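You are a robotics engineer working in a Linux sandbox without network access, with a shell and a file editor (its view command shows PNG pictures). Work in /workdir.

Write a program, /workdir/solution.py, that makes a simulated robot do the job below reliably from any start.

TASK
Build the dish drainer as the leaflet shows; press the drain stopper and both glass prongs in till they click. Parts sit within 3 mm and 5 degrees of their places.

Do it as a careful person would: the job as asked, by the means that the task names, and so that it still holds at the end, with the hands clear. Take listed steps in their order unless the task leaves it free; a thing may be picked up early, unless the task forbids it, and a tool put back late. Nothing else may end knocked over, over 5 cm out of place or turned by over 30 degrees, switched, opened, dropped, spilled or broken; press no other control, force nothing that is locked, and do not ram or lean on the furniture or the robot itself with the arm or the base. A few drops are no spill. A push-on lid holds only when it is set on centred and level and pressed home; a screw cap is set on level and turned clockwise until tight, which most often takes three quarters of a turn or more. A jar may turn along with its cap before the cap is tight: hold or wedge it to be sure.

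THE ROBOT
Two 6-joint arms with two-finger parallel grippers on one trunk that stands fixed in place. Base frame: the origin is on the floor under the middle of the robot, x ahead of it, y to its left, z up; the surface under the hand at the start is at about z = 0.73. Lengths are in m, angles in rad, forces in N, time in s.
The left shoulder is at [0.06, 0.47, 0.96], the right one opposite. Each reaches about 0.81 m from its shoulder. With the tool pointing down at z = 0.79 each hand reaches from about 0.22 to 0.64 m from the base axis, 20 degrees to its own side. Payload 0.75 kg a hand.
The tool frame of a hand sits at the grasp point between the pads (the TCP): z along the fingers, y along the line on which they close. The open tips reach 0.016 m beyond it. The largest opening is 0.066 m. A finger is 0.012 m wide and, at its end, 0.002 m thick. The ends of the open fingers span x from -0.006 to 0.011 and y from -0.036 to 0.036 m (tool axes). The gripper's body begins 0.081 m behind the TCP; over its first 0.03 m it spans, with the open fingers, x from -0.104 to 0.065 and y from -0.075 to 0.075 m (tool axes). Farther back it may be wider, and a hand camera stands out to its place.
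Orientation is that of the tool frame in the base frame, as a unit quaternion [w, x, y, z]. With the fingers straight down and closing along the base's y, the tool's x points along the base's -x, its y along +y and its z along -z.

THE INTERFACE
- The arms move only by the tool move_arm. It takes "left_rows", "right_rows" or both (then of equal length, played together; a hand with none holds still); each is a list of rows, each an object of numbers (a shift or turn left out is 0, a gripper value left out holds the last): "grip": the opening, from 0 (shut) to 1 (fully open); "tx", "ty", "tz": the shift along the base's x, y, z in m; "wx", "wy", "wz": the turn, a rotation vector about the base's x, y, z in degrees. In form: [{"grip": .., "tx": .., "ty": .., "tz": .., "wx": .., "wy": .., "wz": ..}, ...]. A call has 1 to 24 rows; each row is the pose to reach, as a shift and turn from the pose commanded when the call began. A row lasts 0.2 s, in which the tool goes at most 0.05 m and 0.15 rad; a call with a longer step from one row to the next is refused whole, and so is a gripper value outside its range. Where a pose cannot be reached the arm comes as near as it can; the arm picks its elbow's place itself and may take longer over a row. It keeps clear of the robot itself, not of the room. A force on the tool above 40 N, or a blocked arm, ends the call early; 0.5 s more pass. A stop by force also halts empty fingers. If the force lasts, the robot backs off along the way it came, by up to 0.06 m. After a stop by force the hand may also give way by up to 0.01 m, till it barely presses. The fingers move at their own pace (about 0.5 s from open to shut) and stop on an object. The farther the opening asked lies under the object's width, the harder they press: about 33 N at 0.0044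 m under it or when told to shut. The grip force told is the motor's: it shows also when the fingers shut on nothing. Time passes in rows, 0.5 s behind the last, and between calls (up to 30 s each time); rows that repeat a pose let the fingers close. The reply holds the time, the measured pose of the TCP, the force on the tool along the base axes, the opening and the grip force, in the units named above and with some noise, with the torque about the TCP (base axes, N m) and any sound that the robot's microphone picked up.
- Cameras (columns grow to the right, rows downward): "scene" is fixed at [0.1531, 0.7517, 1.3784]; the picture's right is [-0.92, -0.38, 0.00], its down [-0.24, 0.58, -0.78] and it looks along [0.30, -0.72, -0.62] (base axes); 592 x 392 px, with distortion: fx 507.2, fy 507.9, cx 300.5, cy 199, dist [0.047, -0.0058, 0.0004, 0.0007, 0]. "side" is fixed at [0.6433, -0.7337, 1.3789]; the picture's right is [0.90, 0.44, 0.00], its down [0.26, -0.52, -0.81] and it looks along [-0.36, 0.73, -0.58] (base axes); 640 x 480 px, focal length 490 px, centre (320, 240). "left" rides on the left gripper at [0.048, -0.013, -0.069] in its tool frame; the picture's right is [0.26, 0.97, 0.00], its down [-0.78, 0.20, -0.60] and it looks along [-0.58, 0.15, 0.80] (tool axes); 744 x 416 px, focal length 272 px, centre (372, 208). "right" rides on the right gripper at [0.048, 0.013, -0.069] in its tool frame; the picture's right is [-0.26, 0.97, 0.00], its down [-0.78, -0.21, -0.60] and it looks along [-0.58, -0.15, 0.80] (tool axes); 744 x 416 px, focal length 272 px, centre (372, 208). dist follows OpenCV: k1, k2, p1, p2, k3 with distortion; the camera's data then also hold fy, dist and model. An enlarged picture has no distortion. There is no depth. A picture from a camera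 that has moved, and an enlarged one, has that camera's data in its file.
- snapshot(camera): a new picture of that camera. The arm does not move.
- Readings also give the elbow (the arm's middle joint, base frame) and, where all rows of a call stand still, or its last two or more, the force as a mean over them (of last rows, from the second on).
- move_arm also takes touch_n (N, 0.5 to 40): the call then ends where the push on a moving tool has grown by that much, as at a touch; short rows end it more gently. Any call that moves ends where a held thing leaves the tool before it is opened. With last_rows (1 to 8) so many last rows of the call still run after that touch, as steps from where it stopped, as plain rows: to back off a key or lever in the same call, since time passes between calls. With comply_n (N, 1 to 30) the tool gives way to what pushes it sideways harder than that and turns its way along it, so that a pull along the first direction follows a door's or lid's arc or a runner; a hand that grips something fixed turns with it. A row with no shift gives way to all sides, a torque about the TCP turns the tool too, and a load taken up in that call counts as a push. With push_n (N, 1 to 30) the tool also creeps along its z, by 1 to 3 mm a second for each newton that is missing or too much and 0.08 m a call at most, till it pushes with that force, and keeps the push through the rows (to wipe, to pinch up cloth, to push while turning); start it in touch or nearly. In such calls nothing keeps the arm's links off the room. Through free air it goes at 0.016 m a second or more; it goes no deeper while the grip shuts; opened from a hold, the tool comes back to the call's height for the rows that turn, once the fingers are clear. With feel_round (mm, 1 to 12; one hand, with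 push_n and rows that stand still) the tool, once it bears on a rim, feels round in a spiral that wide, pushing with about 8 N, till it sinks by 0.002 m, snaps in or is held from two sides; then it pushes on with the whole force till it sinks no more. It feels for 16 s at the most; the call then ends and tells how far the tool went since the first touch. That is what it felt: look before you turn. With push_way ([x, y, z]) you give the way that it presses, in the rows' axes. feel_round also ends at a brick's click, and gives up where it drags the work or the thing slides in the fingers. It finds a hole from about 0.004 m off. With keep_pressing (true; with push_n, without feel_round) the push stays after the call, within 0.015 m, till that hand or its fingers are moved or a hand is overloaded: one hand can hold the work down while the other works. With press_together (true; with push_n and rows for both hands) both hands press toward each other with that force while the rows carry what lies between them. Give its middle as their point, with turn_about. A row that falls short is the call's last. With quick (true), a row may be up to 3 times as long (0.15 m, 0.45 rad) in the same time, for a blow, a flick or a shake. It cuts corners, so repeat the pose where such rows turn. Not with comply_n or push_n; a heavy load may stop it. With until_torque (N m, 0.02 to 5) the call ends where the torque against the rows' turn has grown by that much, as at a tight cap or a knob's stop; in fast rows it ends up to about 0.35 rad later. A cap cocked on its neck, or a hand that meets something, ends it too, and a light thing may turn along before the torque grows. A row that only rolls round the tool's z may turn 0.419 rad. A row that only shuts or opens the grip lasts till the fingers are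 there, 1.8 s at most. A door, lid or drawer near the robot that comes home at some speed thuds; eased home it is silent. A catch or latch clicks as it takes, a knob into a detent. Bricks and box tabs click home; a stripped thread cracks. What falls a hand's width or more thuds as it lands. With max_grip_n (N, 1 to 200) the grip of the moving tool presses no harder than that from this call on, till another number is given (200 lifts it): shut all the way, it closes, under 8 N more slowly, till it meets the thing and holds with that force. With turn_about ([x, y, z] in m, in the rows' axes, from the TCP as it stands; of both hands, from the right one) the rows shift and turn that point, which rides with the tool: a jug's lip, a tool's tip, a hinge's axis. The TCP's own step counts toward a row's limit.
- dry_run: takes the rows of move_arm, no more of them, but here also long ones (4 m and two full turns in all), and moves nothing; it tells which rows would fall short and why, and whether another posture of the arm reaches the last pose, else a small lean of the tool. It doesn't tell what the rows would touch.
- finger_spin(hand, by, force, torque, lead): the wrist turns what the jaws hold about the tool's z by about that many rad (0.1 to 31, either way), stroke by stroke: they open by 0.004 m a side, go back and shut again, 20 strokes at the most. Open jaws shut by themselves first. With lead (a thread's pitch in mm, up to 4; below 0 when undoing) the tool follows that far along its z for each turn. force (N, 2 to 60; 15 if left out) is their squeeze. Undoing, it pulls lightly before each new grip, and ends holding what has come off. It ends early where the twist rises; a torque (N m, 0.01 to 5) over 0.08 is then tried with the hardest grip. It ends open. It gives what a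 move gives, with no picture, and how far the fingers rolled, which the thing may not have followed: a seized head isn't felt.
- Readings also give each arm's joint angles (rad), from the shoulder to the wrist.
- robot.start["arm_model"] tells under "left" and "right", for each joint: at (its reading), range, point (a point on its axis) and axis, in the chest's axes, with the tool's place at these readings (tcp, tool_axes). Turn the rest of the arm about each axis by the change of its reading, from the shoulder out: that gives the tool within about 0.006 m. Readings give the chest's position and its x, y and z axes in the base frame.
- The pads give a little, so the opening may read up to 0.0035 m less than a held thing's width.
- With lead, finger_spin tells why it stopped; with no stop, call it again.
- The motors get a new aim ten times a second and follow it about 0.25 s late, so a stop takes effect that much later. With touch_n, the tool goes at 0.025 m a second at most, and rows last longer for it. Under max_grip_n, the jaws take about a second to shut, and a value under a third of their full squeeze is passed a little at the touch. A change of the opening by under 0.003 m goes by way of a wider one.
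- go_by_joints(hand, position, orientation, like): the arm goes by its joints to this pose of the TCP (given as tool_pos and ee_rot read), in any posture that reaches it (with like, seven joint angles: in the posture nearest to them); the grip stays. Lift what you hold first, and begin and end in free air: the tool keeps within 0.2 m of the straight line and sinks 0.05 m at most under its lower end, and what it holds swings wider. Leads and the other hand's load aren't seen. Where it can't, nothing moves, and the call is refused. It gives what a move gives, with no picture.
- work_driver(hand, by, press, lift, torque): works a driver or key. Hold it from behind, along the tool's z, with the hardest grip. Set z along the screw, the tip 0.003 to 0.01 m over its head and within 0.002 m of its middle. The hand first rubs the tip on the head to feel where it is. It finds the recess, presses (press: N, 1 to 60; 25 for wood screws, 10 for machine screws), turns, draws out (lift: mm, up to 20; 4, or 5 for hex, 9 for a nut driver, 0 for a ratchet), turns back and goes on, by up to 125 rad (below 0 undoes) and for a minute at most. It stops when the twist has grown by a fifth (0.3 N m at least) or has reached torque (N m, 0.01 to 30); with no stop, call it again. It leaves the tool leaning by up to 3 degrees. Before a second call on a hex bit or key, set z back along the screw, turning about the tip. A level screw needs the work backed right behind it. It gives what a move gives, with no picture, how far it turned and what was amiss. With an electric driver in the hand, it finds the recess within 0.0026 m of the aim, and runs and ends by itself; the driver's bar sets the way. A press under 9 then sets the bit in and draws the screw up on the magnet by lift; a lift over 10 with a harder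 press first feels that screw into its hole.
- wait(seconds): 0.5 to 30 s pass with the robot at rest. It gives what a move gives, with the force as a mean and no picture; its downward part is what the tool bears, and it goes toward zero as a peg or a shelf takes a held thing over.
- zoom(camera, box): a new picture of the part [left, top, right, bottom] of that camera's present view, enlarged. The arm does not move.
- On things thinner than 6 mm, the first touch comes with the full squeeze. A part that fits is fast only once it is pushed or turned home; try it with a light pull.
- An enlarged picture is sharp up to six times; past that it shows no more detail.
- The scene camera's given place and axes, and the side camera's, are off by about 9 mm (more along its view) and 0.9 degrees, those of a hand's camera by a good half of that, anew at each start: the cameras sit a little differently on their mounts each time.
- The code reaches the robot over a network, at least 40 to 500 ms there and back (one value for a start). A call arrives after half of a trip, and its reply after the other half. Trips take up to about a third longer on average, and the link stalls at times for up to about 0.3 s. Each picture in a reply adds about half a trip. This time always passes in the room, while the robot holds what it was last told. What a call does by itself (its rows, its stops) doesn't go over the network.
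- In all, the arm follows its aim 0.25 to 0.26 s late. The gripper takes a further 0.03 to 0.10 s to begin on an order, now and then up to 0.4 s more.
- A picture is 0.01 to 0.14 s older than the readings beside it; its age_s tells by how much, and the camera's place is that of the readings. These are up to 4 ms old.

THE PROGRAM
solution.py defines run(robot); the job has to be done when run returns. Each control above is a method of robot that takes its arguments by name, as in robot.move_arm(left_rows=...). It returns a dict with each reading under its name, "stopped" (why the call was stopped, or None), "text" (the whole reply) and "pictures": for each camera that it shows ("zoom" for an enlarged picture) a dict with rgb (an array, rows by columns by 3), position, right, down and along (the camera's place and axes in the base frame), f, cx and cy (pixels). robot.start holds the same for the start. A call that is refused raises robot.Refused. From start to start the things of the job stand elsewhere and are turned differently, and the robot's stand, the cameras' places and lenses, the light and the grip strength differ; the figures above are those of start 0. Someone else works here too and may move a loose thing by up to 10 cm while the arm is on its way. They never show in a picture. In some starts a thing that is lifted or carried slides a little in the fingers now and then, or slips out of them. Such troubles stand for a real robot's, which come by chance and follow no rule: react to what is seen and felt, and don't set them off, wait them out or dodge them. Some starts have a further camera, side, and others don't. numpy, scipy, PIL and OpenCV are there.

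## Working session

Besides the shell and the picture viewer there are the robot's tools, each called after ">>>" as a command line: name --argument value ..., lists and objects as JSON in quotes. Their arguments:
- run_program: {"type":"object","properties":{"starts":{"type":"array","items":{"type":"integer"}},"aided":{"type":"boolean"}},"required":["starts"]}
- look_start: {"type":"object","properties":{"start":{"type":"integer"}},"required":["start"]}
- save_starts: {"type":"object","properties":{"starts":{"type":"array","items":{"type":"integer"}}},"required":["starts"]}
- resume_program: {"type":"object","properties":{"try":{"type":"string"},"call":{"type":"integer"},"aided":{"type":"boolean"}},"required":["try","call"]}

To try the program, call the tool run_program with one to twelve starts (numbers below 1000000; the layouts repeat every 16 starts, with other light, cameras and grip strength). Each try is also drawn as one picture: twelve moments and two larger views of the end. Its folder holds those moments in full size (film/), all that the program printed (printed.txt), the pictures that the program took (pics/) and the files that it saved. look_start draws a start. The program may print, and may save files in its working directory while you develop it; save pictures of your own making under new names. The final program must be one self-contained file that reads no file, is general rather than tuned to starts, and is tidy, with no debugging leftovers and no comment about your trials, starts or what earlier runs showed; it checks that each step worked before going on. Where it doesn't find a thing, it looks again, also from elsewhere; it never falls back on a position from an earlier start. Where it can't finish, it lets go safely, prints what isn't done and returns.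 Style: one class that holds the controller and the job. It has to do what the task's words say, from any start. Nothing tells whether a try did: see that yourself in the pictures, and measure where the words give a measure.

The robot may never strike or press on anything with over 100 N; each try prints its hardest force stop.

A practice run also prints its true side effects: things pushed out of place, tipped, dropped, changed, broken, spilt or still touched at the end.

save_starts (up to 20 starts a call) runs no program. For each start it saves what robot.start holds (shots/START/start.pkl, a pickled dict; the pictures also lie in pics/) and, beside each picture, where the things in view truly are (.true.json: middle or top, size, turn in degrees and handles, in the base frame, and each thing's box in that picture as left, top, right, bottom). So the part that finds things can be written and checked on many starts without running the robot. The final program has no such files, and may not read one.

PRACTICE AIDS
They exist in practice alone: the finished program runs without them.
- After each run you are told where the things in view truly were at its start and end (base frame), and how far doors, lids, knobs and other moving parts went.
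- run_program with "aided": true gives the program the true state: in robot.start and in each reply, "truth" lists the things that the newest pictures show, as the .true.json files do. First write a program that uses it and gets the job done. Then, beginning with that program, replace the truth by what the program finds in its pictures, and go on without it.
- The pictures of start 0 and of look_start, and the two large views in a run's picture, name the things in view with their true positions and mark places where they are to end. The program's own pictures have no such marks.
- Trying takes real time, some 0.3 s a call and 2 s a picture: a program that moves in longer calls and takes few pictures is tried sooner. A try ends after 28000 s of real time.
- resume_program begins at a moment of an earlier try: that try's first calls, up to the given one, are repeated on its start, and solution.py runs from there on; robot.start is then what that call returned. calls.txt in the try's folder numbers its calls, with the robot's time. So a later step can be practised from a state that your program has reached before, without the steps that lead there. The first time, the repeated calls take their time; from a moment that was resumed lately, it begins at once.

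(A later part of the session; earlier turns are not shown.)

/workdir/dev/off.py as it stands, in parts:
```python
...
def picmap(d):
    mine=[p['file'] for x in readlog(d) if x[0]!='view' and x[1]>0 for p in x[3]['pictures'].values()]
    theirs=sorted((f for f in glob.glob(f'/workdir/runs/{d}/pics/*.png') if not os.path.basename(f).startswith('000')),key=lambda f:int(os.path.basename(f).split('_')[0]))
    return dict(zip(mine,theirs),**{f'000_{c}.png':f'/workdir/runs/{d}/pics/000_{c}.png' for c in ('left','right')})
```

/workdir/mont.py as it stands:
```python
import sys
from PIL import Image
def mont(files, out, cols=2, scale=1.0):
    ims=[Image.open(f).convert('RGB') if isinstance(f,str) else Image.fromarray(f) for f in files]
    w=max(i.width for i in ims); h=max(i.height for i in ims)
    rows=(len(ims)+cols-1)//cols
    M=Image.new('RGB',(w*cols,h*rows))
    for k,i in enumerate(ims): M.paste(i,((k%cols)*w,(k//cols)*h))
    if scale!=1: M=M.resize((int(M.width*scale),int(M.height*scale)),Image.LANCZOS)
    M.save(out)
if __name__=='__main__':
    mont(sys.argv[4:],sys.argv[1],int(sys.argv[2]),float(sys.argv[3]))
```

```bash
cd /workdir; cat src/f_job.py
```

```text
    # ------------------------------------------------------------ looking for things

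    def lookouts(self, places):
        views = []
        for (x, y, heading, tilt), arm in product(places, self.free_arms()):
            self.travel(arm, frame((x, y * arm.side, 1.07), attitude(heading * arm.side, tilt)), OPENING)
            views.append(self.snapshot(arm, blur=6))
        return views

    def look_round(self, place, distance, tilt):
        """Views of a place from three sides."""
        arms = sorted(self.free_arms(), key=lambda arm: norm(arm.shoulder - place))
        views = []
        for arm in (arms[0], arms[0], arms[-1]):
            before = [self.pose(view.arm, view) for view in views]
            if not self.watch(arm, place[None], distance, tilt, unlike=before):
                arm = arms[0]
                self.watch(arm, place[None], distance, tilt, unlike=before)
            views.append(self.snapshot(arm, blur=4))
        return views

    def survey(self):
        """Calibrates the hand cameras on the fingers and looks for the whole kit."""
        views = [self.new_view(arm, self.robot.start['pictures'][arm.name], blur=8) for arm in self.arms]
        for view in views:
            self.calibrate(view)
        for places in LOOKOUTS:
            missing = [thing for thing in self.things if not thing.parent]
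            if missing:
                views += self.lookouts(places)
            for thing in missing:
                self.find(thing, views)

    def lose(self, thing):
        """Gives up a thing's place; it is searched for before anything else is done."""
        if self.is_held(thing):
            thing.parent.held = None
        if thing.seat:
            thing.seat.part = thing.seat = None
        thing.lost_at = np.minimum(self.box(thing)[0][:3, 3], [np.inf, np.inf, TABLE + 0.05])
        self.put(thing, None, self.pose(thing), np.zeros(6))

    def search(self, thing):
        """Looks for a thing round where it was last seen, and then all over the table."""
        place, thing.lost_at = thing.lost_at, None
        if place is None or not self.find(thing, self.look_round(place, 0.33, -5), place):
            if not any(self.find(thing, self.lookouts(places)) for places in LOOKOUTS):
                raise RuntimeError('the %s is not in sight' % thing.kind)
        # Which way up a fallen part lies shows only from close by.
        if thing.handled and thing.kind in TELLTALE:
            self.lose(thing)
            self.find(thing, self.look_round(thing.lost_at, 0.16 + thing.mesh.half.max(), 0), thing.lost_at)

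    def wanted(self):
        """The things to be searched for before the job can go on."""
        missing = [thing for thing in self.things if not thing.parent]
        urgent = [thing for thing in missing if thing is self.base or thing.lost_at is not None]
        lacking = [seat.kind for seat in self.waiting()[:1] if not self.supply(seat.kind)]
        return urgent or [thing for thing in missing if any(member.kind in lacking for member in self.family(thing))]

    def confirm(self, thing, views, shift):
        """Measures a thing again, allowing for a small shift of what it stands on. Raises where it is not there."""
        root = self.root(thing)
        if self.is_held(root):
            return self.measure_held(root.parent, views)
        self.loosen(root.slot, self.slide_sd(self.pose(root), shift, min(shift / root.mesh.half.max(), 3 * DEG)))
        # What is fitted first may catch on wrong edges and mislead the rest, so a poor fit is tried in reverse.
        before, outcomes = (self.x, self.P), []
        for order in (1, -1):
            self.x, self.P = map(np.copy, before)
            outcomes.append((self.fit_all(views[::order], self.family(root)[::order]), self.x, self.P))
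            if outcomes[0][0] > 0.66:
                break
        support, self.x, self.P = max(outcomes, key=lambda outcome: outcome[0])
        strayed = thing is not root and self.fit_all(views, [thing]) < 0.3 and self.fit_all(views, [root]) > 0.5
        if strayed or support < 0.5:
            missing = thing if strayed else root
            self.lose(missing)
            raise RuntimeError('the %s is not where it was' % missing.kind)

    def loosen_in_hand(self, arm, sd):
        """Adds uncertainty to a held part's place, in mm and degrees about the pads."""
        self.loosen(arm.held.slot, sd * np.repeat([MM, DEG], 3), about=inverse(self.in_hand(arm)) @ frame(PAD))

    def measure_held(self, arm, views):
        """Measures how a part sits in the fingers, allowing for more and more of a slip."""
        for sd in ([1.5, 0.1, 1.5, 0.2, 1.5, 0.2], [4, 1, 4, 3, 8, 2], [6, 1, 6, 3, 15, 2]):
            self.loosen_in_hand(arm, sd)
            if self.fit_all(views, [arm.held]) > 0.42:
                return
        raise RuntimeError('the %s is not seen in the hand' % arm.held.kind)

    def barely_held(self, arm):
        """Whether the held part has slid down to the very tips of the fingers."""
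        return box_distance(carry(self.pose(arm), [PAD])[0], self.box(arm.held)) > 4.5 * MM

    # ------------------------------------------------------------ taking

    def grasp(self, arm, thing, tool, opening, width):
        """From just short of a tool pose given in a thing's axes, goes there by sight and shuts the fingers."""
        def short_of(distance):
            return self.pose(thing) @ tool @ frame((0, 0, -distance))

        def miss():
            return np.abs(carry(inverse(short_of(0)) @ self.pose(arm), [PAD])[0] - PAD)

        goal = short_of(0)
        try:
            self.confirm(thing, [self.snapshot(arm)], 3 * MM)
            self.line(arm, short_of(0.028), opening=opening)
            self.confirm(thing, [self.snapshot(arm)], MM)
            for distance in (0.022, 0.019, 0.017):
                self.steer(arm, short_of(distance))
                if miss()[1] < 0.2 * (opening - width):
                    break
            thing.handled = True
            self.line(arm, short_of(0.007), 0.008)
            self.steer(arm, short_of(0))
            if miss().max() > 2.5 * MM:
                self.steer(arm, short_of(0))
            if miss().max() > 5 * MM:
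                raise RuntimeError('the fingers do not get to the %s' % thing.kind)
            self.relax(arm)
            self.set_grip(arm, 0)
            if not -3.8 * MM < arm.opening - width < 4 * MM or arm.opening < MM:
                if not self.is_held(thing):
                    self.lose(thing)
                raise RuntimeError('the fingers missed the %s' % thing.kind)
        except RuntimeError:
            arm.failed.append(goal)
            self.withdraw(arm, max(opening, arm.opening))
            raise

    def withdraw(self, arm, opening):
        self.relax(arm)
        self.set_grip(arm, opening)
        self.line(arm, self.pose(arm) @ frame((0, 0, -0.05)), 0.01)

    def take(self, grip):
        """Grasps a part, which rides on that hand from then on."""
        arm, part, holds = grip.arm, grip.part, self.holds[grip.part.kind]
        self.grasp(arm, part, grip.tool, holds.opening[grip.hold], holds.width[grip.hold])
        part.home = part.home or new_seat(part.kind, self.table, inverse(self.pose(self.table)) @ self.pose(part), 0)
        # The pads centre the part and more or less square it; it keeps its place and turn along them.
        pads = holds.tools[grip.hold] @ frame(PAD)
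        offset = gap(frame(PAD), inverse(self.pose(arm)) @ self.pose(part) @ grip.spin @ pads)
        self.put(part, arm, moved(frame(PAD), offset * [1, 0, 1, 0.3, 1, 0.3]) @ inverse(pads), np.zeros(6))
        arm.held, arm.tool, self.other(arm).held = part, holds.tools[grip.hold], None
        roll, _, yaw = np.abs(offset[3:]) / DEG
        self.loosen_in_hand(arm, [1, 0.5, 1 + 0.1 * roll, 0.8 + 0.5 * roll, 1, 0.8 + 0.5 * yaw])

    def lift(self, arm):
        """Lifts the held part straight up, clear of what it stands in."""
        corners, boxes = carry(self.pose(arm.held), arm.held.mesh.corners), self.obstacles()[len(self.fixtures):]
        clear = [height for height in np.arange(0.05, 0.12, 0.01)
                 if all(box_distance(corners + [0, 0, height], box).min() > 8 * MM for box in boxes)]
        self.line(arm, raised(self.pose(arm), min(clear, default=0.12)), 0.007)

    def pick(self, grip, seat):
        self.approach(grip.arm, self.pose(grip.part) @ grip.tool)
        self.take(grip)
        grip.part.tries = 0
        if not self.engaged(grip.part, seat):
            self.lift(grip.arm)

    def change_hands(self, grip, meeting):
        """Passes a part to the grip's hand, in mid-air at the pose meeting."""
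        taker, giver = grip.arm, self.other(grip.arm)
        moves = [(giver, meeting @ inverse(self.in_hand(giver)), None),
                 (taker, meeting @ grip.tool @ STANDOFF, OPENING)]
        for arm, goal, opening in moves[::-1]:
            self.travel(arm, frame((0, 0.08 * arm.side, 0)) @ goal, opening)
        for arm, goal, _ in moves:
            self.line(arm, goal)
        self.measure_held(giver, [self.snapshot(giver)])
        opening = self.present_hold(giver).opening[0]
        self.take(grip)
        self.withdraw(giver, opening)
        for arm in (giver, taker):
            self.line(arm, frame((0, 0.08 * arm.side, 0)) @ self.pose(arm))

    def slide_base(self, slide):
        """Pinches the base's rim and draws the base over the table."""
        arm = slide.arm
        if self.other(arm).held:
            self.park(self.other(arm))
        self.approach(arm, *(frame(stop) @ self.pose(self.base) @ slide.tool for stop in [(0, 0, 0), *slide.stops]))
        self.grasp(arm, self.base, slide.tool, self.RIM_OPENING, 3 * MM)
        start = self.pose(arm)
        with suppress(RuntimeError):
            for stop in slide.stops:
                self.line(arm, frame(stop) @ start, 0.008, push=0)
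        self.base.rel = frame((self.pose(arm) - start)[:3, 3] * [1, 1, 0]) @ self.base.rel
        self.withdraw(arm, self.RIM_OPENING)
        self.line(arm, self.pose(arm) @ frame((0, 0, -0.07)), opening=OPENING)
        self.confirm(self.base, [self.snapshot(arm)], 8 * MM)

    # ------------------------------------------------------------ fitting

    def tool_over(self, plan, height):
        """The tool pose that has the held part so high over its seat."""
        return raised(self.seat_pose(plan.seat), height) @ plan.spin @ inverse(self.in_hand(plan.arm))

    def sights(self, seat, *heights):
        """The corners of a seat's part at some heights over it."""
        return np.vstack([carry(raised(self.seat_pose(seat), h), self.meshes[seat.kind].corners) for h in heights])

    def post_watcher(self, plan, unlike=()):
        feet = self.sights(plan.seat, plan.seat.depth + 4 * MM)[::2]
        way = [self.joints_to(plan.arm, self.tool_over(plan, h)) for h in (0, plan.seat.depth, plan.seat.depth + 0.06)]
        self.watch(self.other(plan.arm), feet, 0.2, 25, way, unlike)

    def inspect(self, plan, first=False):
        """Measures the held part against its seat with both cameras."""
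        seat, watcher = plan.seat, self.other(plan.arm)
        points = self.sights(seat, self.offset(plan.part, seat)[1], max(seat.depth - 0.03, 0))
        points = np.vstack([points + 0.012, points - 0.012])
        views = [self.snapshot(watcher) if first else self.close_up(watcher, points), self.snapshot(plan.arm)]
        if seat.parent is not self.table:
            self.confirm(seat.parent, views, 3 * MM if first else 0.5 * MM)
        if seat.kind == 'divider' and seat.parent is self.base and self.fit_all(views, self.fitted('cup')) < 0.4:
            self.verify(*self.fitted('cup'), views)
            raise RuntimeError('the cup has shifted')
        self.measure_held(plan.arm, views[::-1])
        if self.plan_for(plan.arm, seat).cost > self.HOPELESS:
            raise RuntimeError('the %s cannot be set down as it is held' % seat.kind)

    def lower(self, plan, height):
        """Comes down over the seat in steps that keep the joints turning one way, correcting as it goes."""
        for _ in range(5):
            aside, now = self.offset(plan.part, plan.seat)
            if now < height + 1.5 * MM and (aside < MM or now < height - 0.5 * MM):
                break
            step = np.clip(0.6 * (now - height), 3 * MM, 0.02)
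            self.steer(plan.arm, self.tool_over(plan, min(max(now - step, height), now - MM)),
                       0.4 * DEG if now > plan.seat.depth + 8 * MM else DEG)

    def sink(self, plan):
        """Pushes the part down its seat, harder where it sticks. Tells whether it got home."""
        seat, push = plan.seat, 0.0
        clicks = seat.kind in ROUND and seat.parent is self.base
        most_at_mouth, most_inside = (6, 24) if clicks else (2, 12)
        seen_down = self.offset(plan.part, seat)[1] < 1.5 * MM
        for _ in range(40):
            aside, height = self.offset(plan.part, seat)
            if aside > 4.5 * MM and self.foot_heights(plan.part, seat).min() > seat.depth - 4 * MM:
                break
            step = np.clip(height / 3, 4 * MM, 0.012) if height < seat.depth - 3 * MM else 3.5 * MM
            self.steer(plan.arm, self.tool_over(plan, max(height - step, -2 * MM)), push=push)
            now = self.offset(plan.part, seat)[1]
            if clicks and ('click' in self.heard or 'snap' in self.heard):
                return True
            if height - now > MM:
                push /= 2
                continue
            if now < 2 * MM and (not clicks or seen_down and push >= 12):
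                return True
            inside = now < seat.depth - 2 * MM
            push += 4 if inside else 2
            if push > (most_inside if inside else most_at_mouth):
                break
        return False

    def place(self, plan):
        """Sets the held part into its seat, watched from another side at each attempt. Tells whether it got home."""
        arm, part, seat = plan.arm, plan.part, plan.seat
        self.heard, away, posts = '', not self.engaged(part, seat), []
        if away:
            self.travel(arm, self.tool_over(plan, seat.depth + 0.03), descend=False)
        for attempt in range(4):
            self.post_watcher(plan, posts)
            posts.append(self.pose(self.other(arm)))
            self.inspect(plan, first=True)
            if away and not attempt:
                self.line(arm, self.tool_over(plan, seat.depth + 0.03))
            elif not self.entered(part, seat):
                self.line(arm, raised(self.pose(arm), seat.depth + 0.022 - self.offset(part, seat)[1]), 0.007)
            for height in (0.014, 0.006):
                self.lower(plan, seat.depth + height)
                self.inspect(plan)
            self.lower(plan, seat.depth + 0.002)
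            if self.sink(plan):
                return True
            self.relax(arm)
        self.inspect(plan)
        return False

    def lean(self, hoop):
        """How far the top of a fitted hoop is out of the upright plane of its seat."""
        return abs(carry(inverse(self.seat_pose(hoop.seat)) @ self.pose(hoop), [HOOP_TOP])[0, 0])

    def wiggle(self, arm, seat):
        """Twists a gripped hoop to and fro. The rails shift on their pegs, and their holes' walls right all hoops."""
        axis = self.seat_pose(seat)
        start = inverse(axis) @ self.pose(arm)
        start[0, 3] -= carry(start, [PAD])[0, 0]
        for angle in (-3.5, 3.5):
            self.line(arm, axis @ flat(yaw=angle * DEG) @ start, 0.005, push=0)
        self.steer(arm, axis @ flat(yaw=3 * DEG) @ start, push=0)

    def let_go(self, arm, bearer):
        opening = self.present_hold(arm).opening[0]
        self.hand_over(arm.held, bearer, [0.7 * MM] * 3 + [DEG] * 3)
        arm.held = None
        self.withdraw(arm, opening)

    def install(self, plan):
        arm, part, seat = plan.arm, plan.part, plan.seat
        home = self.place(plan)
        if not home:
            arm.failed.append(self.tool_over(plan, 0))
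        elif part.kind == 'hoop':
            self.wiggle(arm, seat)
            self.loosen(part.slot, [0, 0, 0, 0, 0, 2 * DEG])
        # A part that sticks half way is let go, as pulling it out would take other parts along.
        if home or self.entered(part, seat):
            self.let_go(arm, self.base)
            views = [self.close_up(self.other(arm), self.sights(seat, -0.02, 0.02)), self.snapshot(arm)]
            self.confirm(self.base, views, MM)
            if not self.shows(part, views):
                self.lose(part)
            elif self.sits(part, seat) and (home or part.kind not in ROUND):
                seat.fills += 1
                return self.settle(part, seat)
        else:
            self.lift(arm)
        raise RuntimeError('the %s is not home' % part.kind)

    def shows(self, part, views):
        """Measures a part on its own and tells whether it is there."""
        self.loosen(part.slot, [MM] * 3 + [DEG] * 3)
        return self.fit_all(views, [part]) > 0.3

    def sits(self, part, seat):
        aside, height = self.offset(part, seat)
        return aside < 5 * MM and height < 3 * MM and self.foot_heights(part, seat).max() < 5 * MM

    def verify(self, part, views):
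        """Makes sure that a fitted part is in its seat, from close by if the views leave doubt. Raises if not."""
        if self.shows(part, views) and self.sits(part, part.seat):
            return
        views = self.look_round(self.box(part)[0][:3, 3], 0.2, 10)
        if not self.clearest(views, part):
            raise RuntimeError('the %s is hidden from view' % part.kind)
        self.confirm(self.base, views, MM)
        if not (self.shows(part, views) and self.sits(part, part.seat)):
            self.lose(part)
            raise RuntimeError('the %s is out of its seat' % part.kind)

    def settle(self, part, seat):
        """Records that a part sits in a seat."""
        wobble = 1.5 if seat.kind in ROUND + ('divider',) else 0.2
        self.put(part, self.base, seat.rel, np.r_[[0.4 * MM] * 3, wobble * DEG, wobble * DEG, 0.5 * DEG])
        part.seat, seat.part = seat, part

    def deliver(self, arm, seat):
        """Sets the held part into a seat, or passes it to the other hand if that comes cheaper."""
        plan, holds, taker = self.plan_for(arm, seat), self.holds[seat.kind], self.other(arm)
        costs, spins, meetings = (table[0] for table in self.pass_costs(arm, self.present_hold(arm), seat.kind))
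        spins = holds.spins[spins]
        tools = spins @ holds.tools
        costs = costs + self.costs_ahead(seat)[int(taker is self.arms[1])] + self.mistrust(taker, meetings @ tools)
        plan.part.tries += 1
        if plan.part.tries > 5 or min(plan.cost, costs.min() - 5) > self.HOPELESS:
            self.put_back(arm)
        elif plan.cost < self.HOPELESS and (plan.cost < costs.min() or self.engaged(plan.part, seat)):
            self.install(plan)
        else:
            if self.engaged(plan.part, seat):
                self.lift(arm)
            k = costs.argmin()
            self.change_hands(Record(arm=taker, part=plan.part, hold=k, spin=spins[k], tool=tools[k]), meetings[k])

    def put_back(self, arm):
        """Sets the held part down where it came from, by sight if that can be done. One that is in a seat stays."""
        part, home = arm.held, arm.held.home
        for seat in self.waiting():
            if seat.kind == part.kind and self.entered(part, seat):
                return self.let_go(arm, self.base)
        plan = self.plan_for(arm, home)
        try:
            self.place(plan)
        except RuntimeError:
            if not arm.held:
                raise
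            with suppress(RuntimeError):
                self.line(arm, raised(self.seat_pose(home), home.depth + 3 * MM) @ plan.spin @ arm.tool, 0.007)
        if arm.held:
            self.let_go(arm, home.parent)
            self.lose(part)

    # ------------------------------------------------------------ the job

    def next_seat(self, kind):
        """The seat to fill next with a part of a kind, and the cost of doing so."""
        seats = [seat for seat in self.waiting() if seat.kind == kind]
        seats = [seat for seat in seats if self.engaged(self.supply(kind)[0], seat)] or seats
        if kind == 'hoop':
            # Hoops go in from their holder's side, so that none has to pass between two others.
            side = np.sign(self.pose(self.supply(kind)[0].home.parent)[1, 3])
            seats = [max(seats, key=lambda seat: side * self.seat_pose(seat)[1, 3])]
        costs = self.seat_costs(seats)[0]
        return seats[costs.argmin()], costs.min()

    def advance(self):
        """Takes one step toward the finished drainer from whatever state things are in."""
        if self.wanted():
            return self.search(self.wanted()[0])
        if not self.waiting():
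            return self.review()
        kind = self.waiting()[0].kind
        arm = next((arm for arm in self.arms if arm.held), None)
        if arm:
            with suppress(RuntimeError):
                self.measure_held(arm, [self.snapshot(arm)])
            if arm.held.kind != kind:
                return self.put_back(arm)
        seat, cost = self.next_seat(kind)
        if arm and self.barely_held(arm) and not self.engaged(arm.held, seat):
            return self.put_back(arm)
        # A slide shakes the hoops, so the base is best brought to its last place before them.
        before_hoops = kind == 'hoop' and not (self.fitted('hoop') or arm or seat.slides)
        bearable = self.EASY if seat.slides < self.SLIDES else self.HOPELESS
        slide = (before_hoops or cost > bearable) and self.best_slide(seat)
        if slide and slide.blocked:
            self.pick(self.best_pick(seat, slide.stops[-1]), seat)
        elif slide:
            seat.slides += 1
            self.slide_base(slide)
        elif arm:
            self.deliver(arm, seat)
        else:
            self.pick(self.best_pick(seat), seat)

    def right_hoop(self, hoops):
        """Wiggles the one of some fitted hoops that is easiest to get at."""
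        holds, choices = self.holds['hoop'], list(product(self.arms, hoops))
        costs = np.array([self.pick_costs(arm, hoop)[:, 0] for arm, hoop in choices]) + 1e4 * ~holds.upright[:, None]
        choice, hold, spin = np.unravel_index(costs.argmin(), costs.shape)
        (arm, hoop), tool = choices[choice], holds.spins[spin] @ holds.tools[hold]
        opening = holds.width[hold] + 9 * MM
        self.approach(arm, self.pose(hoop) @ tool)
        self.grasp(arm, hoop, tool, opening, holds.width[hold])
        try:
            self.steer(arm, self.seat_pose(hoop.seat) @ tool, push=0)
            self.wiggle(arm, hoop.seat)
        finally:
            self.withdraw(arm, opening)

    def review(self):
        """Looks the drainer over: opens the seat of a part that is out of place, and rights hoops that lean."""
        overview = self.look_round(raised(self.pose(self.base), 0.05)[:3, 3], 0.3, 0)
        self.confirm(self.base, overview, 3 * MM)
        leaning = [hoop for hoop in self.fitted('hoop') if self.lean(hoop) > 3 * MM]
        for seat in self.seats:
            self.verify(seat.part, overview)
        self.reviews += 1
        self.finished = not leaning or self.reviews >= self.REVIEWS
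        if not self.finished:
            self.right_hoop(leaning)
        elif leaning:
            print('All parts are in, but a hoop still leans.')

    def build(self):
        with suppress(RuntimeError):
            self.survey()
        progress, patience = 0, self.PATIENCE
        while patience and not self.finished:
            try:
                self.advance()
            except RuntimeError as trouble:
                print('Setback:', trouble)
                if 'reach' in str(trouble):
                    with suppress(RuntimeError):
                        self.park(self.random.choice(self.free_arms()))
            before, progress = progress, sum(min(seat.fills, self.FILLS) for seat in self.seats)
            patience = self.PATIENCE if progress > before else patience - 1
        for arm in self.arms:
            with suppress(RuntimeError):
                if arm.held:
                    self.put_back(arm)
        for arm in self.arms:
            with suppress(RuntimeError):
                self.park(arm)
        if self.waiting():
            print('Not fitted:', ', '.join(seat.kind for seat in self.waiting()))
        elif not self.finished:
            print('All parts went in, but the finished drainer could not be checked.')


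def run(robot):
    DrainerBuilder(robot).build()
```

```bash
cd /workdir; cat src/b_vis.py; cat dev/off.py dev/ov.py dev/replay.py; cat dev/wrap.py
```

```text
# ---------------------------------------------------------------- pictures

def camera_pose(picture):
    u, _, v = np.linalg.svd(np.array([picture['right'], picture['down'], picture['along']]).T)
    return frame(picture['position'], u @ v)


def project(view, X):
    return view.centre + view.f * X[..., :2] / np.maximum(X[..., 2:], 1e-4)


def pixel_of(view, X):
    """Rows and columns of points in camera axes, held to the picture's border."""
    uv = np.clip(project(view, X) + 0.5, 0, view.size - 1).astype(int)
    return uv[..., 1], uv[..., 0]


def outside(V, low, high):
    """One bit for each side of a viewing pyramid that a point lies beyond."""
    return np.c_[V[:, :2] < low * V[:, 2:], V[:, :2] > high * V[:, 2:]] @ [1, 2, 4, 8]


def facing(view, scene, up, uv):
    """The scene's faces that turn toward the camera near the pixels uv, with their expected colours."""
    low, high = (uv.min(0) - 8 - view.centre) / view.f, (uv.max(0) + 8 - view.centre) / view.f
    corners, colours = [np.zeros((0, 3, 3))], []
    for model, M in scene:
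        if np.bitwise_and.reduce(outside(carry(M, model.corners), low, high)):
            continue
        V, N = carry(M, model.V), model.N @ M[:3, :3].T
        keep = ((N * V[model.F[:, 0]]).sum(1) < 0) & (np.bitwise_and.reduce(outside(V, low, high)[model.F], 1) == 0)
        colour = model.colour[keep]
        colour[:, :3] *= 0.62 + 0.38 * np.maximum(N[keep] @ up, -0.3)[:, None]
        corners.append(V[model.F[keep]])
        colours.append(colour)
    tri = np.concatenate(corners)
    planes = np.cross(tri, np.roll(tri, -1, 1))
    pixels, behind = project(view, tri), (tri[:, :, 2] < MM).any(1)[:, None]
    return Record(planes=planes, volume=(planes[:, 0] * tri[:, 2]).sum(1), colour=np.vstack(colours + [PAINT['table']]),
                  low=np.where(behind, -1e4, pixels.min(1)).T.astype('f4', order='C'),
                  high=np.where(behind, 1e4, pixels.max(1)).T.astype('f4', order='C'))


def cast(view, faces, uv):
    """Expected colour and depth at the pixels uv."""
    u, v = uv.T.astype('f4')[:, :, None]
    i, j = np.nonzero((u >= faces.low[0]) & (u <= faces.high[0]) & (v >= faces.low[1]) & (v <= faces.high[1]))
    rays = np.c_[(uv - view.centre) / view.f, np.ones(len(uv))]
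    sides = np.einsum('ikj,ij->ik', faces.planes[j], rays[i])
    hit = (sides <= 0).all(1)
    i, j = i[hit], j[hit]
    z = faces.volume[j] / np.minimum(sides[hit].sum(1), -1e-18)
    order = np.argsort(-z)
    face, depth = np.full(len(uv), -1), np.full(len(uv), 9.0)
    face[i[order]], depth[i[order]] = j[order], z[order]
    return faces.colour[face], depth


def contour(view, model, M, scene, up, aside=1.5, most=450):
    """Visible edge points of a model at pose M in camera axes, or None where too few show."""
    V = carry(M, model.V)
    front = (((model.N @ M[:3, :3].T) * V[model.F[:, 0]]).sum(1) < 0)[model.pairs]
    code = outside(V, -view.centre / view.f, (view.size - view.centre) / view.f)[model.edges]
    edges = model.edges[((front[:, 0] != front[:, 1]) | (model.sharp & front[:, 0])) & (code[:, 0] & code[:, 1] == 0)]
    A, D = V[edges[:, 0]], V[edges[:, 1]] - V[edges[:, 0]]
    length = np.r_[0, np.cumsum(view.f * norm(np.cross(D, A)) / norm(A + D / 2) ** 2)]
    s = np.arange(1, length[-1], np.clip(length[-1] / 300, 1.5, 4))
    k = np.searchsorted(length, s) - 1
    X, D = A[k] + ((s - length[k]) / np.diff(length)[k])[:, None] * D[k], D[k]
    uv = project(view, X)
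    keep = np.flatnonzero((X[:, 2] > 0.01) & (uv > 3).all(1) & (uv < view.size - 4).all(1))
    if len(keep) < 12:
        return None
    keep = keep[np.linspace(0, len(keep) - 1, min(most, len(keep))).astype(int)]
    faces = facing(view, scene, up, uv[keep])
    keep = keep[cast(view, faces, uv[keep])[1] > X[keep, 2] - 0.6 * MM]
    X, uv, normal = X[keep], uv[keep], np.cross(X[keep], D[keep])[:, :2]
    normal /= norm(normal)[:, None]
    a, b = cast(view, faces, uv + aside * normal)[0], cast(view, faces, uv - aside * normal)[0]
    contrast = np.log((a[:, :3] + 10) / (b[:, :3] + 10))
    light = contrast.mean(1, keepdims=True)
    either = (a[:, 3] != b[:, 3]) & (np.abs(light[:, 0]) < 0.5) & (norm(contrast - light) < 0.2)
    keep = either | (norm(contrast) > 0.12)
    if keep.sum() < 12:
        return None
    # Shadows make slight steps in brightness unreliable, so a change of hue counts in their stead.
    doubt = np.clip(3 * norm(contrast - light), 0, 0.6)[:, None]
    tint = np.where(either[:, None], 1.0, light - np.clip(light, -doubt, doubt) + 4 * (contrast - light))
    tint *= (1 + 0.7 * doubt) / np.maximum(norm(tint), 1e-9)[:, None]
    X, normal = X[keep], normal[keep]
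    slope = np.c_[normal, -(normal * X[:, :2]).sum(1) / X[:, 2]] * (view.f / X[:, 2:]) @ M[:3, :3]
    return Record(uv=uv[keep], normal=normal, tint=tint[keep], either=either[keep], depth=X[:, 2],
                  J=np.c_[slope, np.cross(carry(inverse(M), X), slope)])


def edges_across(view, points, reach):
    """Offsets and merits of the strongest edges of the expected colouring across each contour point."""
    pitch = max(1.0, reach / 18)
    image = view.image if pitch < 1.3 else cv2.GaussianBlur(view.image, (0, 0), 0.45 * pitch)
    s = np.arange(-int(reach / pitch) - 3, int(reach / pitch) + 4) * pitch
    line = points.uv[:, None] + s[:, None] * points.normal[:, None]
    along = (points.normal[:, ::-1] * [pitch, -pitch])[:, None]
    P = np.mean([cv2.remap(image, (line + k * along).astype('f4'), None, cv2.INTER_LINEAR,
                           borderMode=cv2.BORDER_REPLICATE) for k in (-1.5, 0, 1.5)], 0)
    G = P[:, 3:-1] - P[:, 1:-3] + 0.4 * (P[:, 4:] - P[:, :-4])
    R = (G / ((P[:, 4:] + P[:, :-4]) / 2 + 10) * points.tint[:, None]).sum(2)
    R[points.either] = np.abs(R[points.either])
    tops = np.where((R[:, 1:-1] >= R[:, :-2]) & (R[:, 1:-1] > R[:, 2:]), R[:, 1:-1], 0)
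    i, j = np.arange(len(R))[:, None], np.argsort(-tops, 1)[:, :4]
    before, peak, after = ((G[i, j + k] * G[i, j + 1]).sum(2) for k in range(3))
    fine = np.clip(0.5 * (after - before) / np.maximum(2 * peak - before - after, 1e-3), -1, 1)
    height = np.maximum(tops[i, j], 0)
    merit = height ** 2 / (height ** 2 + 0.13 ** 2) * np.sqrt(height / (height[:, :1] + 1e-6))
    return s[j + 3] + fine * pitch, merit


def match(offsets, merit, expected, width):
    """For each contour point, the edge offset near the expected one and the trust in it."""
    share = merit * np.exp(-0.5 * ((offsets - expected[:, None]) / width[:, None]) ** 2)
    total = share.sum(1) + 1e-9
    return (share * offsets).sum(1) / total, (share * merit).sum(1) / (total + 0.1)


# The paints that show in each layer of colour_layers.
LAYERS = [['wood'], ['green'], ['orange'], ['tray', 'floor', 'inner'], ['rim']]
CELL = 0.004
GRID = np.stack(np.meshgrid(np.arange(0.12, 0.85, CELL), np.arange(-0.68, 0.68, CELL), indexing='ij'), -1)


def colour_layers(view, hidden):
    """How far each pixel is wooden, green, orange, dark, or on a thin bright line, and if it shows."""
    L = np.log(cv2.GaussianBlur(view.image, (0, 0), 0.8) + 6)
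    shown = L[~hidden][::7]
    grey = shown[np.ptp(shown, axis=1) < 0.4]
    grey = grey if len(grey) > 100 else shown
    L = L - np.median(grey[grey.mean(1) >= np.percentile(grey.mean(1), 60)], 0)
    red, yellow = L[..., 0] - L[..., 1], L[..., 1] - L[..., 2]
    ridge = cv2.morphologyEx(L.mean(2), cv2.MORPH_TOPHAT, np.ones((7, 7)))

    def above(value, low, high):
        return np.clip((value - low) / (high - low), 0, 1)

    layers = [above(yellow, 0.15, 0.28) * above(red, 0.03, 0.12) * above(-red, -0.52, -0.42),
              above(yellow, 0.2, 0.4) * above(-red, 0.15, 0.3),
              above(yellow, 0.2, 0.4) * above(red, 0.42, 0.55),
              above(-L.mean(2), 0.1, 0.6) * above(-yellow, -0.3, -0.18),
              cv2.dilate(above(ridge, 0.06, 0.2) * above(L.mean(2), -0.4, -0.2), np.ones((3, 3))), np.ones_like(red)]
    return (np.stack(layers, -1) * ~hidden[..., None]).astype('f4')


def edge_layers(view):
    """How much more of an edge each pixel has than its surroundings, for eight directions across the edge."""
    L = np.log(cv2.GaussianBlur(view.image, (0, 0), 0.8) + 10)
    gradient = cv2.Sobel(L, -1, 1, 0) + 1j * cv2.Sobel(L, -1, 0, 1)
    layers = []
    for angle in np.arange(8) * np.pi / 8:
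        g = gradient * np.exp(-1j * angle)
        height = np.maximum(np.abs(g.real) - 1.5 * np.abs(g.imag), 0).max(2).astype('f4')
        edge = cv2.dilate(height ** 2 / (height ** 2 + 0.2 ** 2), np.ones((2, 2)))
        layers.append(cv2.GaussianBlur(edge, (0, 0), 1.2) - 0.7 * cv2.blur(edge, (31, 31)))
    return np.stack(layers, -1)


def likeness(view, clues, outline, poses):
    """A quick score for many poses in camera axes: edges under the outline, and the colour under its painted points."""
    X, R = carry(poses, outline.points), poses[:, :3, :3]
    offset = np.einsum('nij,ni->nj', R, poses[:, :3, 3])
    one, two = (offset @ N.T + (N * outline.points).sum(1) < 0 for N in outline.normals)
    shows = (one != two) | (outline.sharp & one)
    across = np.cross(X, outline.directions @ np.swapaxes(R, 1, 2))
    direction = np.round(np.arctan2(across[..., 1], across[..., 0]) * 8 / np.pi).astype(int) % 8
    v, u = pixel_of(view, X)
    edges = (clues[v, u, direction] * shows).sum(1) / (shows.sum(1) + 1)
    return 2 * edges + clues[v, u, 8][:, outline.painted].mean(1)


def footprint_score(layer, triangles):
    """At each cell, how well a layer fills the triangles' outline and leaves a band round it empty."""
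    reach = int(np.abs(triangles).max() / CELL) + 6
    inside = np.zeros((2 * reach + 1,) * 2, np.uint8)
    for corners in np.round((triangles[..., ::-1] / CELL + reach) * 16).astype(np.int32):
        cv2.fillConvexPoly(inside, corners, 1, shift=4)
    band = cv2.dilate(inside, np.ones((9, 9))) - cv2.dilate(inside, np.ones((3, 3)))
    kernel = (inside / inside.sum() - band / band.sum()).astype('f4')
    return cv2.filter2D(layer, -1, kernel, borderType=cv2.BORDER_CONSTANT)


"offline helpers"
import sys, glob, json, pickle, time, types
sys.path.insert(0, '/workdir')
import numpy as np, cv2
from mont import mont
def load():
    src = '\n\n'.join(open(f).read() for f in sorted(glob.glob('/workdir/src/*.py')))
    m = types.ModuleType('sol'); open('/workdir/tmp/cat.py','w').write(src)
    exec(compile(src, '/workdir/tmp/cat.py', 'exec'), m.__dict__); return m
def truths(S):
    out = {}
    for f in glob.glob(f'/workdir/shots/{S%16}/pics/*.true.json'):
        for t in json.load(open(f))['things']: out[(t['name'], tuple(t['centre']))] = t
    return list(out.values())
NAME = {'base':'drainer base','rail':'drainer rail','hoop':'plate hoop','cup':'cutlery cup','divider':'cup divider','prong':'glass prong','stopper':'drain stopper'}
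def draw(m, b, view, things=None, scale=1):
    im = np.clip(view.image,0,255).astype(np.uint8)
    im = cv2.resize(im, None, fx=scale, fy=scale, interpolation=cv2.INTER_CUBIC)
    for t in things or b.located() + [view.fingers]:
        M = m.inverse(b.pose(view.camera, view)) @ b.pose(t, view)
        p = m.contour(view, t.mesh, M, *b.scene(view))
        if p is None: continue
        for (u, v), e in zip(p.uv, p.either):
            x, y = int(round((u+.5)*scale-.5)), int(round((v+.5)*scale-.5))
            im[y:y+1+(scale>1), x:x+1+(scale>1)] = (0,255,255) if e else (255,0,0)
    return im
def readlog(d):
    f=open(f'/workdir/runs/{d}/log.pkl','rb'); out=[]
    while True:
        try: out.append(pickle.load(f))
        except Exception: return out
def saved_views(d):
    return {x[2]:x[3] for x in readlog(d) if x[0]=='view'}
def as_view(m, d, name, v, meshes):
    from PIL import Image
    view=types.SimpleNamespace(image=np.array(Image.open(picmap(d)[name]).convert('RGB')).astype('f4'),f=v['f'],centre=v['centre'],size=v['size'])
    scene=[(meshes[k],M) for k,M,_ in v['things']]+[(m.finger_mesh(o),M) for o,M in v['fingers']]
    return view,scene
def overlay(m, d, name, v, meshes, scale=1, marks=True):
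    view,scene=as_view(m,d,name,v,meshes)
    im=view.image*min(2.5,200/np.percentile(view.image,95))
    im=cv2.resize(np.clip(im,0,255).astype(np.uint8),None,fx=scale,fy=scale,interpolation=cv2.INTER_CUBIC if scale>1 else cv2.INTER_AREA)
    for model,M in scene if marks else []:
        p=m.contour(view,model,M,scene,v['W'][:3,2])
        if p is None: continue
        for (u,w),e in zip(p.uv,p.either):
            y,x=int(round((w+.5)*scale-.5)),int(round((u+.5)*scale-.5)); k=1+(scale>=2); im[y:y+k,x:x+k]=(0,255,255) if e else (255,0,0)
    cv2.putText(im,name,(3,12),0,.45,(255,255,0)); return im
import os, functools
@functools.lru_cache(None)
def picmap(d):
    mine=[p['file'] for x in readlog(d) if x[0]!='view' and x[1]>0 for p in x[3]['pictures'].values()]
    theirs=sorted((f for f in glob.glob(f'/workdir/runs/{d}/pics/*.png') if not os.path.basename(f).startswith('000')),key=lambda f:int(os.path.basename(f).split('_')[0]))
    return dict(zip(mine,theirs),**{f'000_{c}.png':f'/workdir/runs/{d}/pics/000_{c}.png' for c in ('left','right')})
"ov.py run cols scale n n n (negative n: no marks)"
from off import *
from PIL import Image
m=load(); meshes=m.all_meshes(); d=sys.argv[1]; V=saved_views(d); ims=[]; sc=float(sys.argv[3])
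for n in map(int,sys.argv[4:]):
    name=min(picmap(d),key=lambda k:abs(int(k.split('_')[0])-abs(n))); f=picmap(d)[name]; s=sc*744/Image.open(f).width
    ims.append(overlay(m,d,name,V[name],meshes,s,n>0) if name in V else cv2.resize(np.array(Image.open(f).convert('RGB')),None,fx=s,fy=s))
mont(ims,'/workdir/tmp/a.png',int(sys.argv[2]))
"replay a logged run offline up to a call"
from off import *
from PIL import Image
class Halt(BaseException): pass
class Replay:
    Refused=ValueError
    def __init__(s,d,stop):
        s.d,s.stop,s.n=d,stop,0; s.L=[x for x in readlog(d) if x[0]!='view']; s.start=s.reply(0)
    def reply(s,n):
        r=s.L[n][3]
        for c,p in r['pictures'].items():
            if p['file'] in picmap(s.d): p['rgb']=np.array(Image.open(picmap(s.d)[p['file']]).convert('RGB'))
        return r
    def __getattr__(s,name):
        def call(**k):
            s.n+=1
            if s.n>s.stop or s.n>=len(s.L): raise Halt
            if s.L[s.n][0]!=name and not {name,s.L[s.n][0]}=={'zoom','snapshot'}: print('MISMATCH',s.n,name,s.L[s.n][0]); raise Halt
            return s.reply(s.n)
        return call
def module(d):
    src=open('/workdir/tmp/sol_%s.py'%d[:3]).read().split('# ================= development')[0]
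    m=types.ModuleType('sol'); exec(compile(src,'/workdir/tmp/sol_%s.py'%d[:3],'exec'),m.__dict__); return m
def at_view(d,n,new=None):
    "state right after the picture of call n was taken; returns module, builder, views"
    cache=f'/workdir/tmp/state_{d}_{n}.pkl'; m=module(d)
    if not os.path.exists(cache):
        r=Replay(d,n); b=m.DrainerBuilder(r); views=[]; nv=b.new_view
        def new_view(*a,**k):
            views.append(nv(*a,**k))
            if r.n>=n: raise Halt
            return views[-1]
        b.new_view=new_view
        try: b.build()
        except Halt: pass
        del b.new_view; b.robot=types.SimpleNamespace(start=r.start)
        pickle.dump((b.__dict__,views[-8:]),open(cache,'wb'))
    state,views=pickle.load(open(cache,'rb')); m=new or m
    b=m.DrainerBuilder.__new__(m.DrainerBuilder); b.__dict__.update(state)
    return m,b,views


# ================= development wrapper =================
import pickle as _pk, time as _tm, traceback as _tb
DROPS = [()]; STOP_AT = 0; SKEW = 0
class _Robot:
    def __init__(s, r):
        s.r, s.start, s.Refused, s.n, s.t, s.truth = r, r.start, r.Refused, 0, 0, r.start.get('truth')
        s.f = open('log.pkl', 'wb'); s.txt = open('log.txt', 'w'); s.t0 = _tm.time(); s.keep('start', {}, r.start)
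    def keep(s, name, k, r):
        for cam, p in r['pictures'].items(): p['file'] = '%03d_%s.png' % (s.n, cam)
        s.dump((name, s.n, k, dict(r, pictures={c: {a: b for a, b in p.items() if a != 'rgb'} for c, p in r['pictures'].items()})))
    def dump(s, x): _pk.dump(x, s.f); s.f.flush()
    def say(s, *a): print('%d %.0fs' % (s.n, s.t), *a, file=s.txt, flush=True)
    def __getattr__(s, name):
        def call(**k):
            r = getattr(s.r, name)(**k); s.n += 1; s.t = r.get('time_s', s.t); s.keep(name, k, r)
            if r['pictures']: s.truth = r.get('truth')
            if r['stopped'] or r.get('heard') or any('reach' in x for x in r): s.say('  !!', r['stopped'], r.get('heard'), [(x, v) for x, v in r.items() if 'reach' in x])
            return r
        return call
def _f(v, k=1e3, d=1): return '[' + ' '.join('%.*f' % (d, x * k) for x in np.ravel(v)) + ']'
def _g(g): return _f(g[:3]) + _f(g[3:], 1 / DEG)
def yaw_of(T): return np.arctan2(T[1, 0], T[0, 0])
class _Dev(DrainerBuilder):
    plan = None
    def take_readings(s, reply):
        super().take_readings(reply)
        for arm in s.arms: arm.force = np.array(reply[arm.name + '_force'])
    def new_view(s, arm, picture, blur=1.0):
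        v = super().new_view(arm, picture, blur); v.file = picture['file']; return v
    def fit(s, view, thing, *a, **k):
        r = super().fit(view, thing, *a, **k)
        if r[1]: s.fits = getattr(s, 'fits', [])[-40:] + ['%s%s:%.2f/%d' % (thing.kind[:2], view.file[-6], *r)]
        return r
    def keep_views(s, views):
        for v in views:
            W = inverse(s.pose(v.camera, v))
            s.robot.dump(('view', s.robot.n, v.file, dict(f=v.f, centre=v.centre, size=v.size, W=W, arm=v.arm.name,
                things=[(t.kind, W @ s.pose(t, v), t.parent.kind) for t in s.located()], fingers=[(a.opening, W @ s.pose(a, v)) for a in s.arms])))
    def find(s, thing, views, *a, **k):
        s.fits = []; r = super().find(thing, views, *a, **k); s.keep_views(views)
        s.robot.say('find', thing.kind, r, *((_f(s.pose(thing)[:3, 3], 1, 3), '%.0f' % (yaw_of(s.pose(thing)) / DEG), thing.parent.kind, s.true_state(thing) if thing.kind in HOLDS and s.base.parent else '') if r else s.fits[:12])); return r
    def confirm(s, thing, views, *a, **k):
        s.fits = []; root = s.root(thing); T = s.pose(root)
        try: super().confirm(thing, views, *a, **k)
        finally:
            s.keep_views(views); s.robot.say('  confirm', thing.kind, bool(root.parent), _g(gap(T, s.pose(root))), *s.fits[:14]); s.fits = []
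    def measure_held(s, arm, views):
        s.fits = []; H = s.in_hand(arm)
        try: super().measure_held(arm, views)
        finally:
            s.keep_views(views); s.robot.say('  held', s.state() if s.plan else '', *s.fits, 'inhand', _g(gap(H, s.in_hand(arm))), s.true_state(arm.held)); s.fits = []
    def state(s):
        return _g(gap(s.seat_pose(s.plan.seat) @ s.plan.spin, s.pose(s.plan.part)))
    def true_state(s, part):
        tr = s.robot.truth or []; name = dict(rail='drainer rail', hoop='plate hoop', cup='cutlery cup', divider='cup divider', prong='glass prong', stopper='drain stopper')[part.kind]
        B = [t for t in tr if t['name'] == 'drainer base']; c = s.box(part)[0][:3, 3]; P = [t for t in tr if t['name'] == name and norm(c - t['centre']) < 0.025]
        if not P: return ''
        P = min(P, key=lambda t: norm(c - t['centre']))
        return 'err ' + _f(c - P['centre'] - ((s.pose(s.base) @ [.001, 0, .012, 1])[:3] - B[0]['centre'] if B else 0)) + ' tilt %.1f/%s' % (np.arccos(min(1, s.pose(part)[2, 2])) / DEG, P['tilt'])
    def steer(s, arm, goal, *a, **k):
        super().steer(arm, goal, *a, **k)
        s.robot.say('    steer', s.state() if arm.held and s.plan else _g(gap(goal, s.pose(arm))), 'push', k.get('push'), 'F', _f(arm.force, 1, 0))
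    def watch(s, arm, points, *a, **k):
        r = super().watch(arm, points, *a, **k); s.robot.say('  watch', arm.name, r, 'cam-target', _f(s.pose(arm.camera)[:3, 3] - points.mean(0), d=0)); return r
    def set_grip(s, arm, opening):
        super().set_grip(arm, opening); s.robot.say('  grip %.4f' % opening, arm.opening)
    def desc(s, g):
        T = g.tool @ frame(PAD); return '%s %s%d/%d' % (g.part.kind, g.arm.name[0].upper(), round(np.arccos(-T[2, 2]) / DEG), round(1e3 * norm(T[:2, 3])))
    def pick(s, grip, seat):
        s.robot.say('PICK', s.desc(grip), 'real %.0f' % (_tm.time() - s.robot.t0)); super().pick(grip, seat)
    def change_hands(s, grip, meeting):
        s.robot.say('PASS', s.desc(grip)); super().change_hands(grip, meeting)
    def place(s, plan):
        s.plan = plan; s.robot.say('PLACE', plan.part.kind, plan.arm.name, _f(plan.seat.rel[:3, 3], d=0))
        try: return super().place(plan)
        finally: s.plan = None
    skew = SKEW
    def sink(s, plan):
        if plan.part.kind == 'rail' and s.skew and not getattr(plan.part, 'skewed', 0):
            plan.part.skewed = 1; s.skew -= 1; e = frame((0.086 * (-1) ** s.skew, 0, 0)); s.robot.say('TESTSKEW')
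            plan.spin = e @ flat(yaw=(1.5 + s.skew) * DEG) @ inverse(e) @ plan.spin
            s.line(plan.arm, s.tool_over(plan, 0.03), 0.007); s.lower(plan, 0.016)
            for h, p in ((13, 2), (10, 4), (7, 8), (5, 10)): s.steer(plan.arm, s.tool_over(plan, h * MM), push=p)
            return True
        r = super().sink(plan)
        if not r: s.robot.say('STUCK', s.state())
        return r
    def shows(s, part, views):
        s.fits = []; r = super().shows(part, views); s.keep_views(views)
        if not r: s.robot.say('UNSEEN', part.kind, *s.fits)
        return r
    def sits(s, part, seat):
        r = super().sits(part, seat); s.robot.say('END', part.kind, r, *s.fits, _f(s.offset(part, seat)), s.true_state(part)); return r
    def tops(s):
        s.robot.say('TOPS', _f([carry(inverse(s.seat_pose(h.seat)) @ s.pose(h), [HOOP_TOP])[0, 0] for h in s.fitted('hoop')]), _f([s.x[h.slot][0] for h in s.fitted('rail')]), _f([s.x[h.slot][5] for h in s.fitted('hoop')], 1 / DEG))
    def right_hoop(s, hoops):
        s.tops(); s.robot.say('STRAIGHT'); super().right_hoop(hoops)
    def wiggle(s, arm, seat):
        T = s.pose(arm) @ frame(PAD); super().wiggle(arm, seat); s.robot.say('  WIGGLE', _g(gap(T, s.pose(arm) @ frame(PAD))), '%.1f' % (1e3 * carry(inverse(s.seat_pose(seat)) @ s.pose(arm), [PAD])[0, 0]), arm.opening)
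    def review(s):
        s.robot.say('REVIEW'); super().review()
        if s.finished: s.tops()
    def advance(s):
        if STOP_AT and len(s.waiting()) <= 12 - STOP_AT: s.finished = True; return
        try: super().advance()
        except RuntimeError as e: s.robot.say('FAILED', e); raise
    drops = None
    def lift(s, arm):
        if s.drops is None: s.drops = list(DROPS[int(round(1e4 * norm(np.array(s.robot.start['left_tool_pos'])))) % len(DROPS)])
        if arm.held.kind not in s.drops: return super().lift(arm)
        s.drops.remove(arm.held.kind); s.robot.say('TESTDROP', arm.held.kind)
        s.line(arm, raised(s.pose(arm), dict(hoop=0.06, divider=0.06).get(arm.held.kind, 0.04)), 0.007)
        if arm.held.kind == 'stopper': s.line(arm, s.pose(arm) @ frame(R=rot((0, 0.6 * np.sign(s.pose(arm)[2, 0] + 0.1), 0))))
        if arm.held.kind in ('hoop', 'divider'): s.line(arm, frame((0.004, 0.004, 0)) @ s.pose(arm))
        s.lose(arm.held); s.line(arm, raised(s.pose(arm), 0.04), 0.007, opening=arm.opening + 6 * MM); raise RuntimeError('test drop')
    def slide_base(s, slide):
        T = s.pose(s.base); s.robot.say('SLIDE', slide.arm.name[0].upper(), _f(slide.stops[-1][:2], d=0), 'at', _f(slide.tool[:3, 3]))
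        super().slide_base(slide); s.robot.say('END slid', _g(gap(T, s.pose(s.base))))
def run(robot):
    r = _Robot(robot)
    try: _Dev(r).build()
    except Exception: r.say(_tb.format_exc()); print(_tb.format_exc()[-600:])
    r.say('FINISHED real %.0f cpu %.0f' % (_tm.time() - r.t0, _tm.process_time()))
```

```bash
cd /workdir/dev; ls ../runs/031_start209/pics | head -30; python3 - <<'E'
from off import *
from PIL import Image
d='031_start209'
pm=picmap(d)
names=sorted(pm)[:8]
print(names)
mont([np.array(Image.open(pm[n]).convert('RGB')) for n in names],'/workdir/tmp/a.png',2)
E
grep -n "LOOKOUTS" -A4 ../src/a_geo.py
```

```text
000_left.json
000_left.png
000_right.json
000_right.png
000_scene.json
000_scene.png
000_side.json
000_side.png
002_left.json
002_left.png
004_right.json
004_right.png
007_left.json
007_left.png
009_right.json
009_right.png
012_left.json
012_left.png
014_right.json
014_right.png
017_left.json
017_left.png
019_right.json
019_right.png
022_left.json
022_left.png
024_right.json
024_right.png
027_left.json
027_left.png
['000_left.png', '000_right.png', '002_left.png', '004_right.png', '006_left.png', '008_right.png', '010_left.png', '012_right.png']
404:LOOKOUTS = [[(0.32, 0.2, 10, -20), (0.38, 0.26, 10, -10), (0.44, 0.2, 10, 0)],
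405-            [(0.52, 0.3, -20, 0), (0.5, 0.42, 30, -5), (0.33, 0.38, -20, -20)]]
406-
407-
408-def hold_rows(model, rank, height, farthest, width, opening, heading, most, side_tilt=0, side_lean=0, short=0):
```

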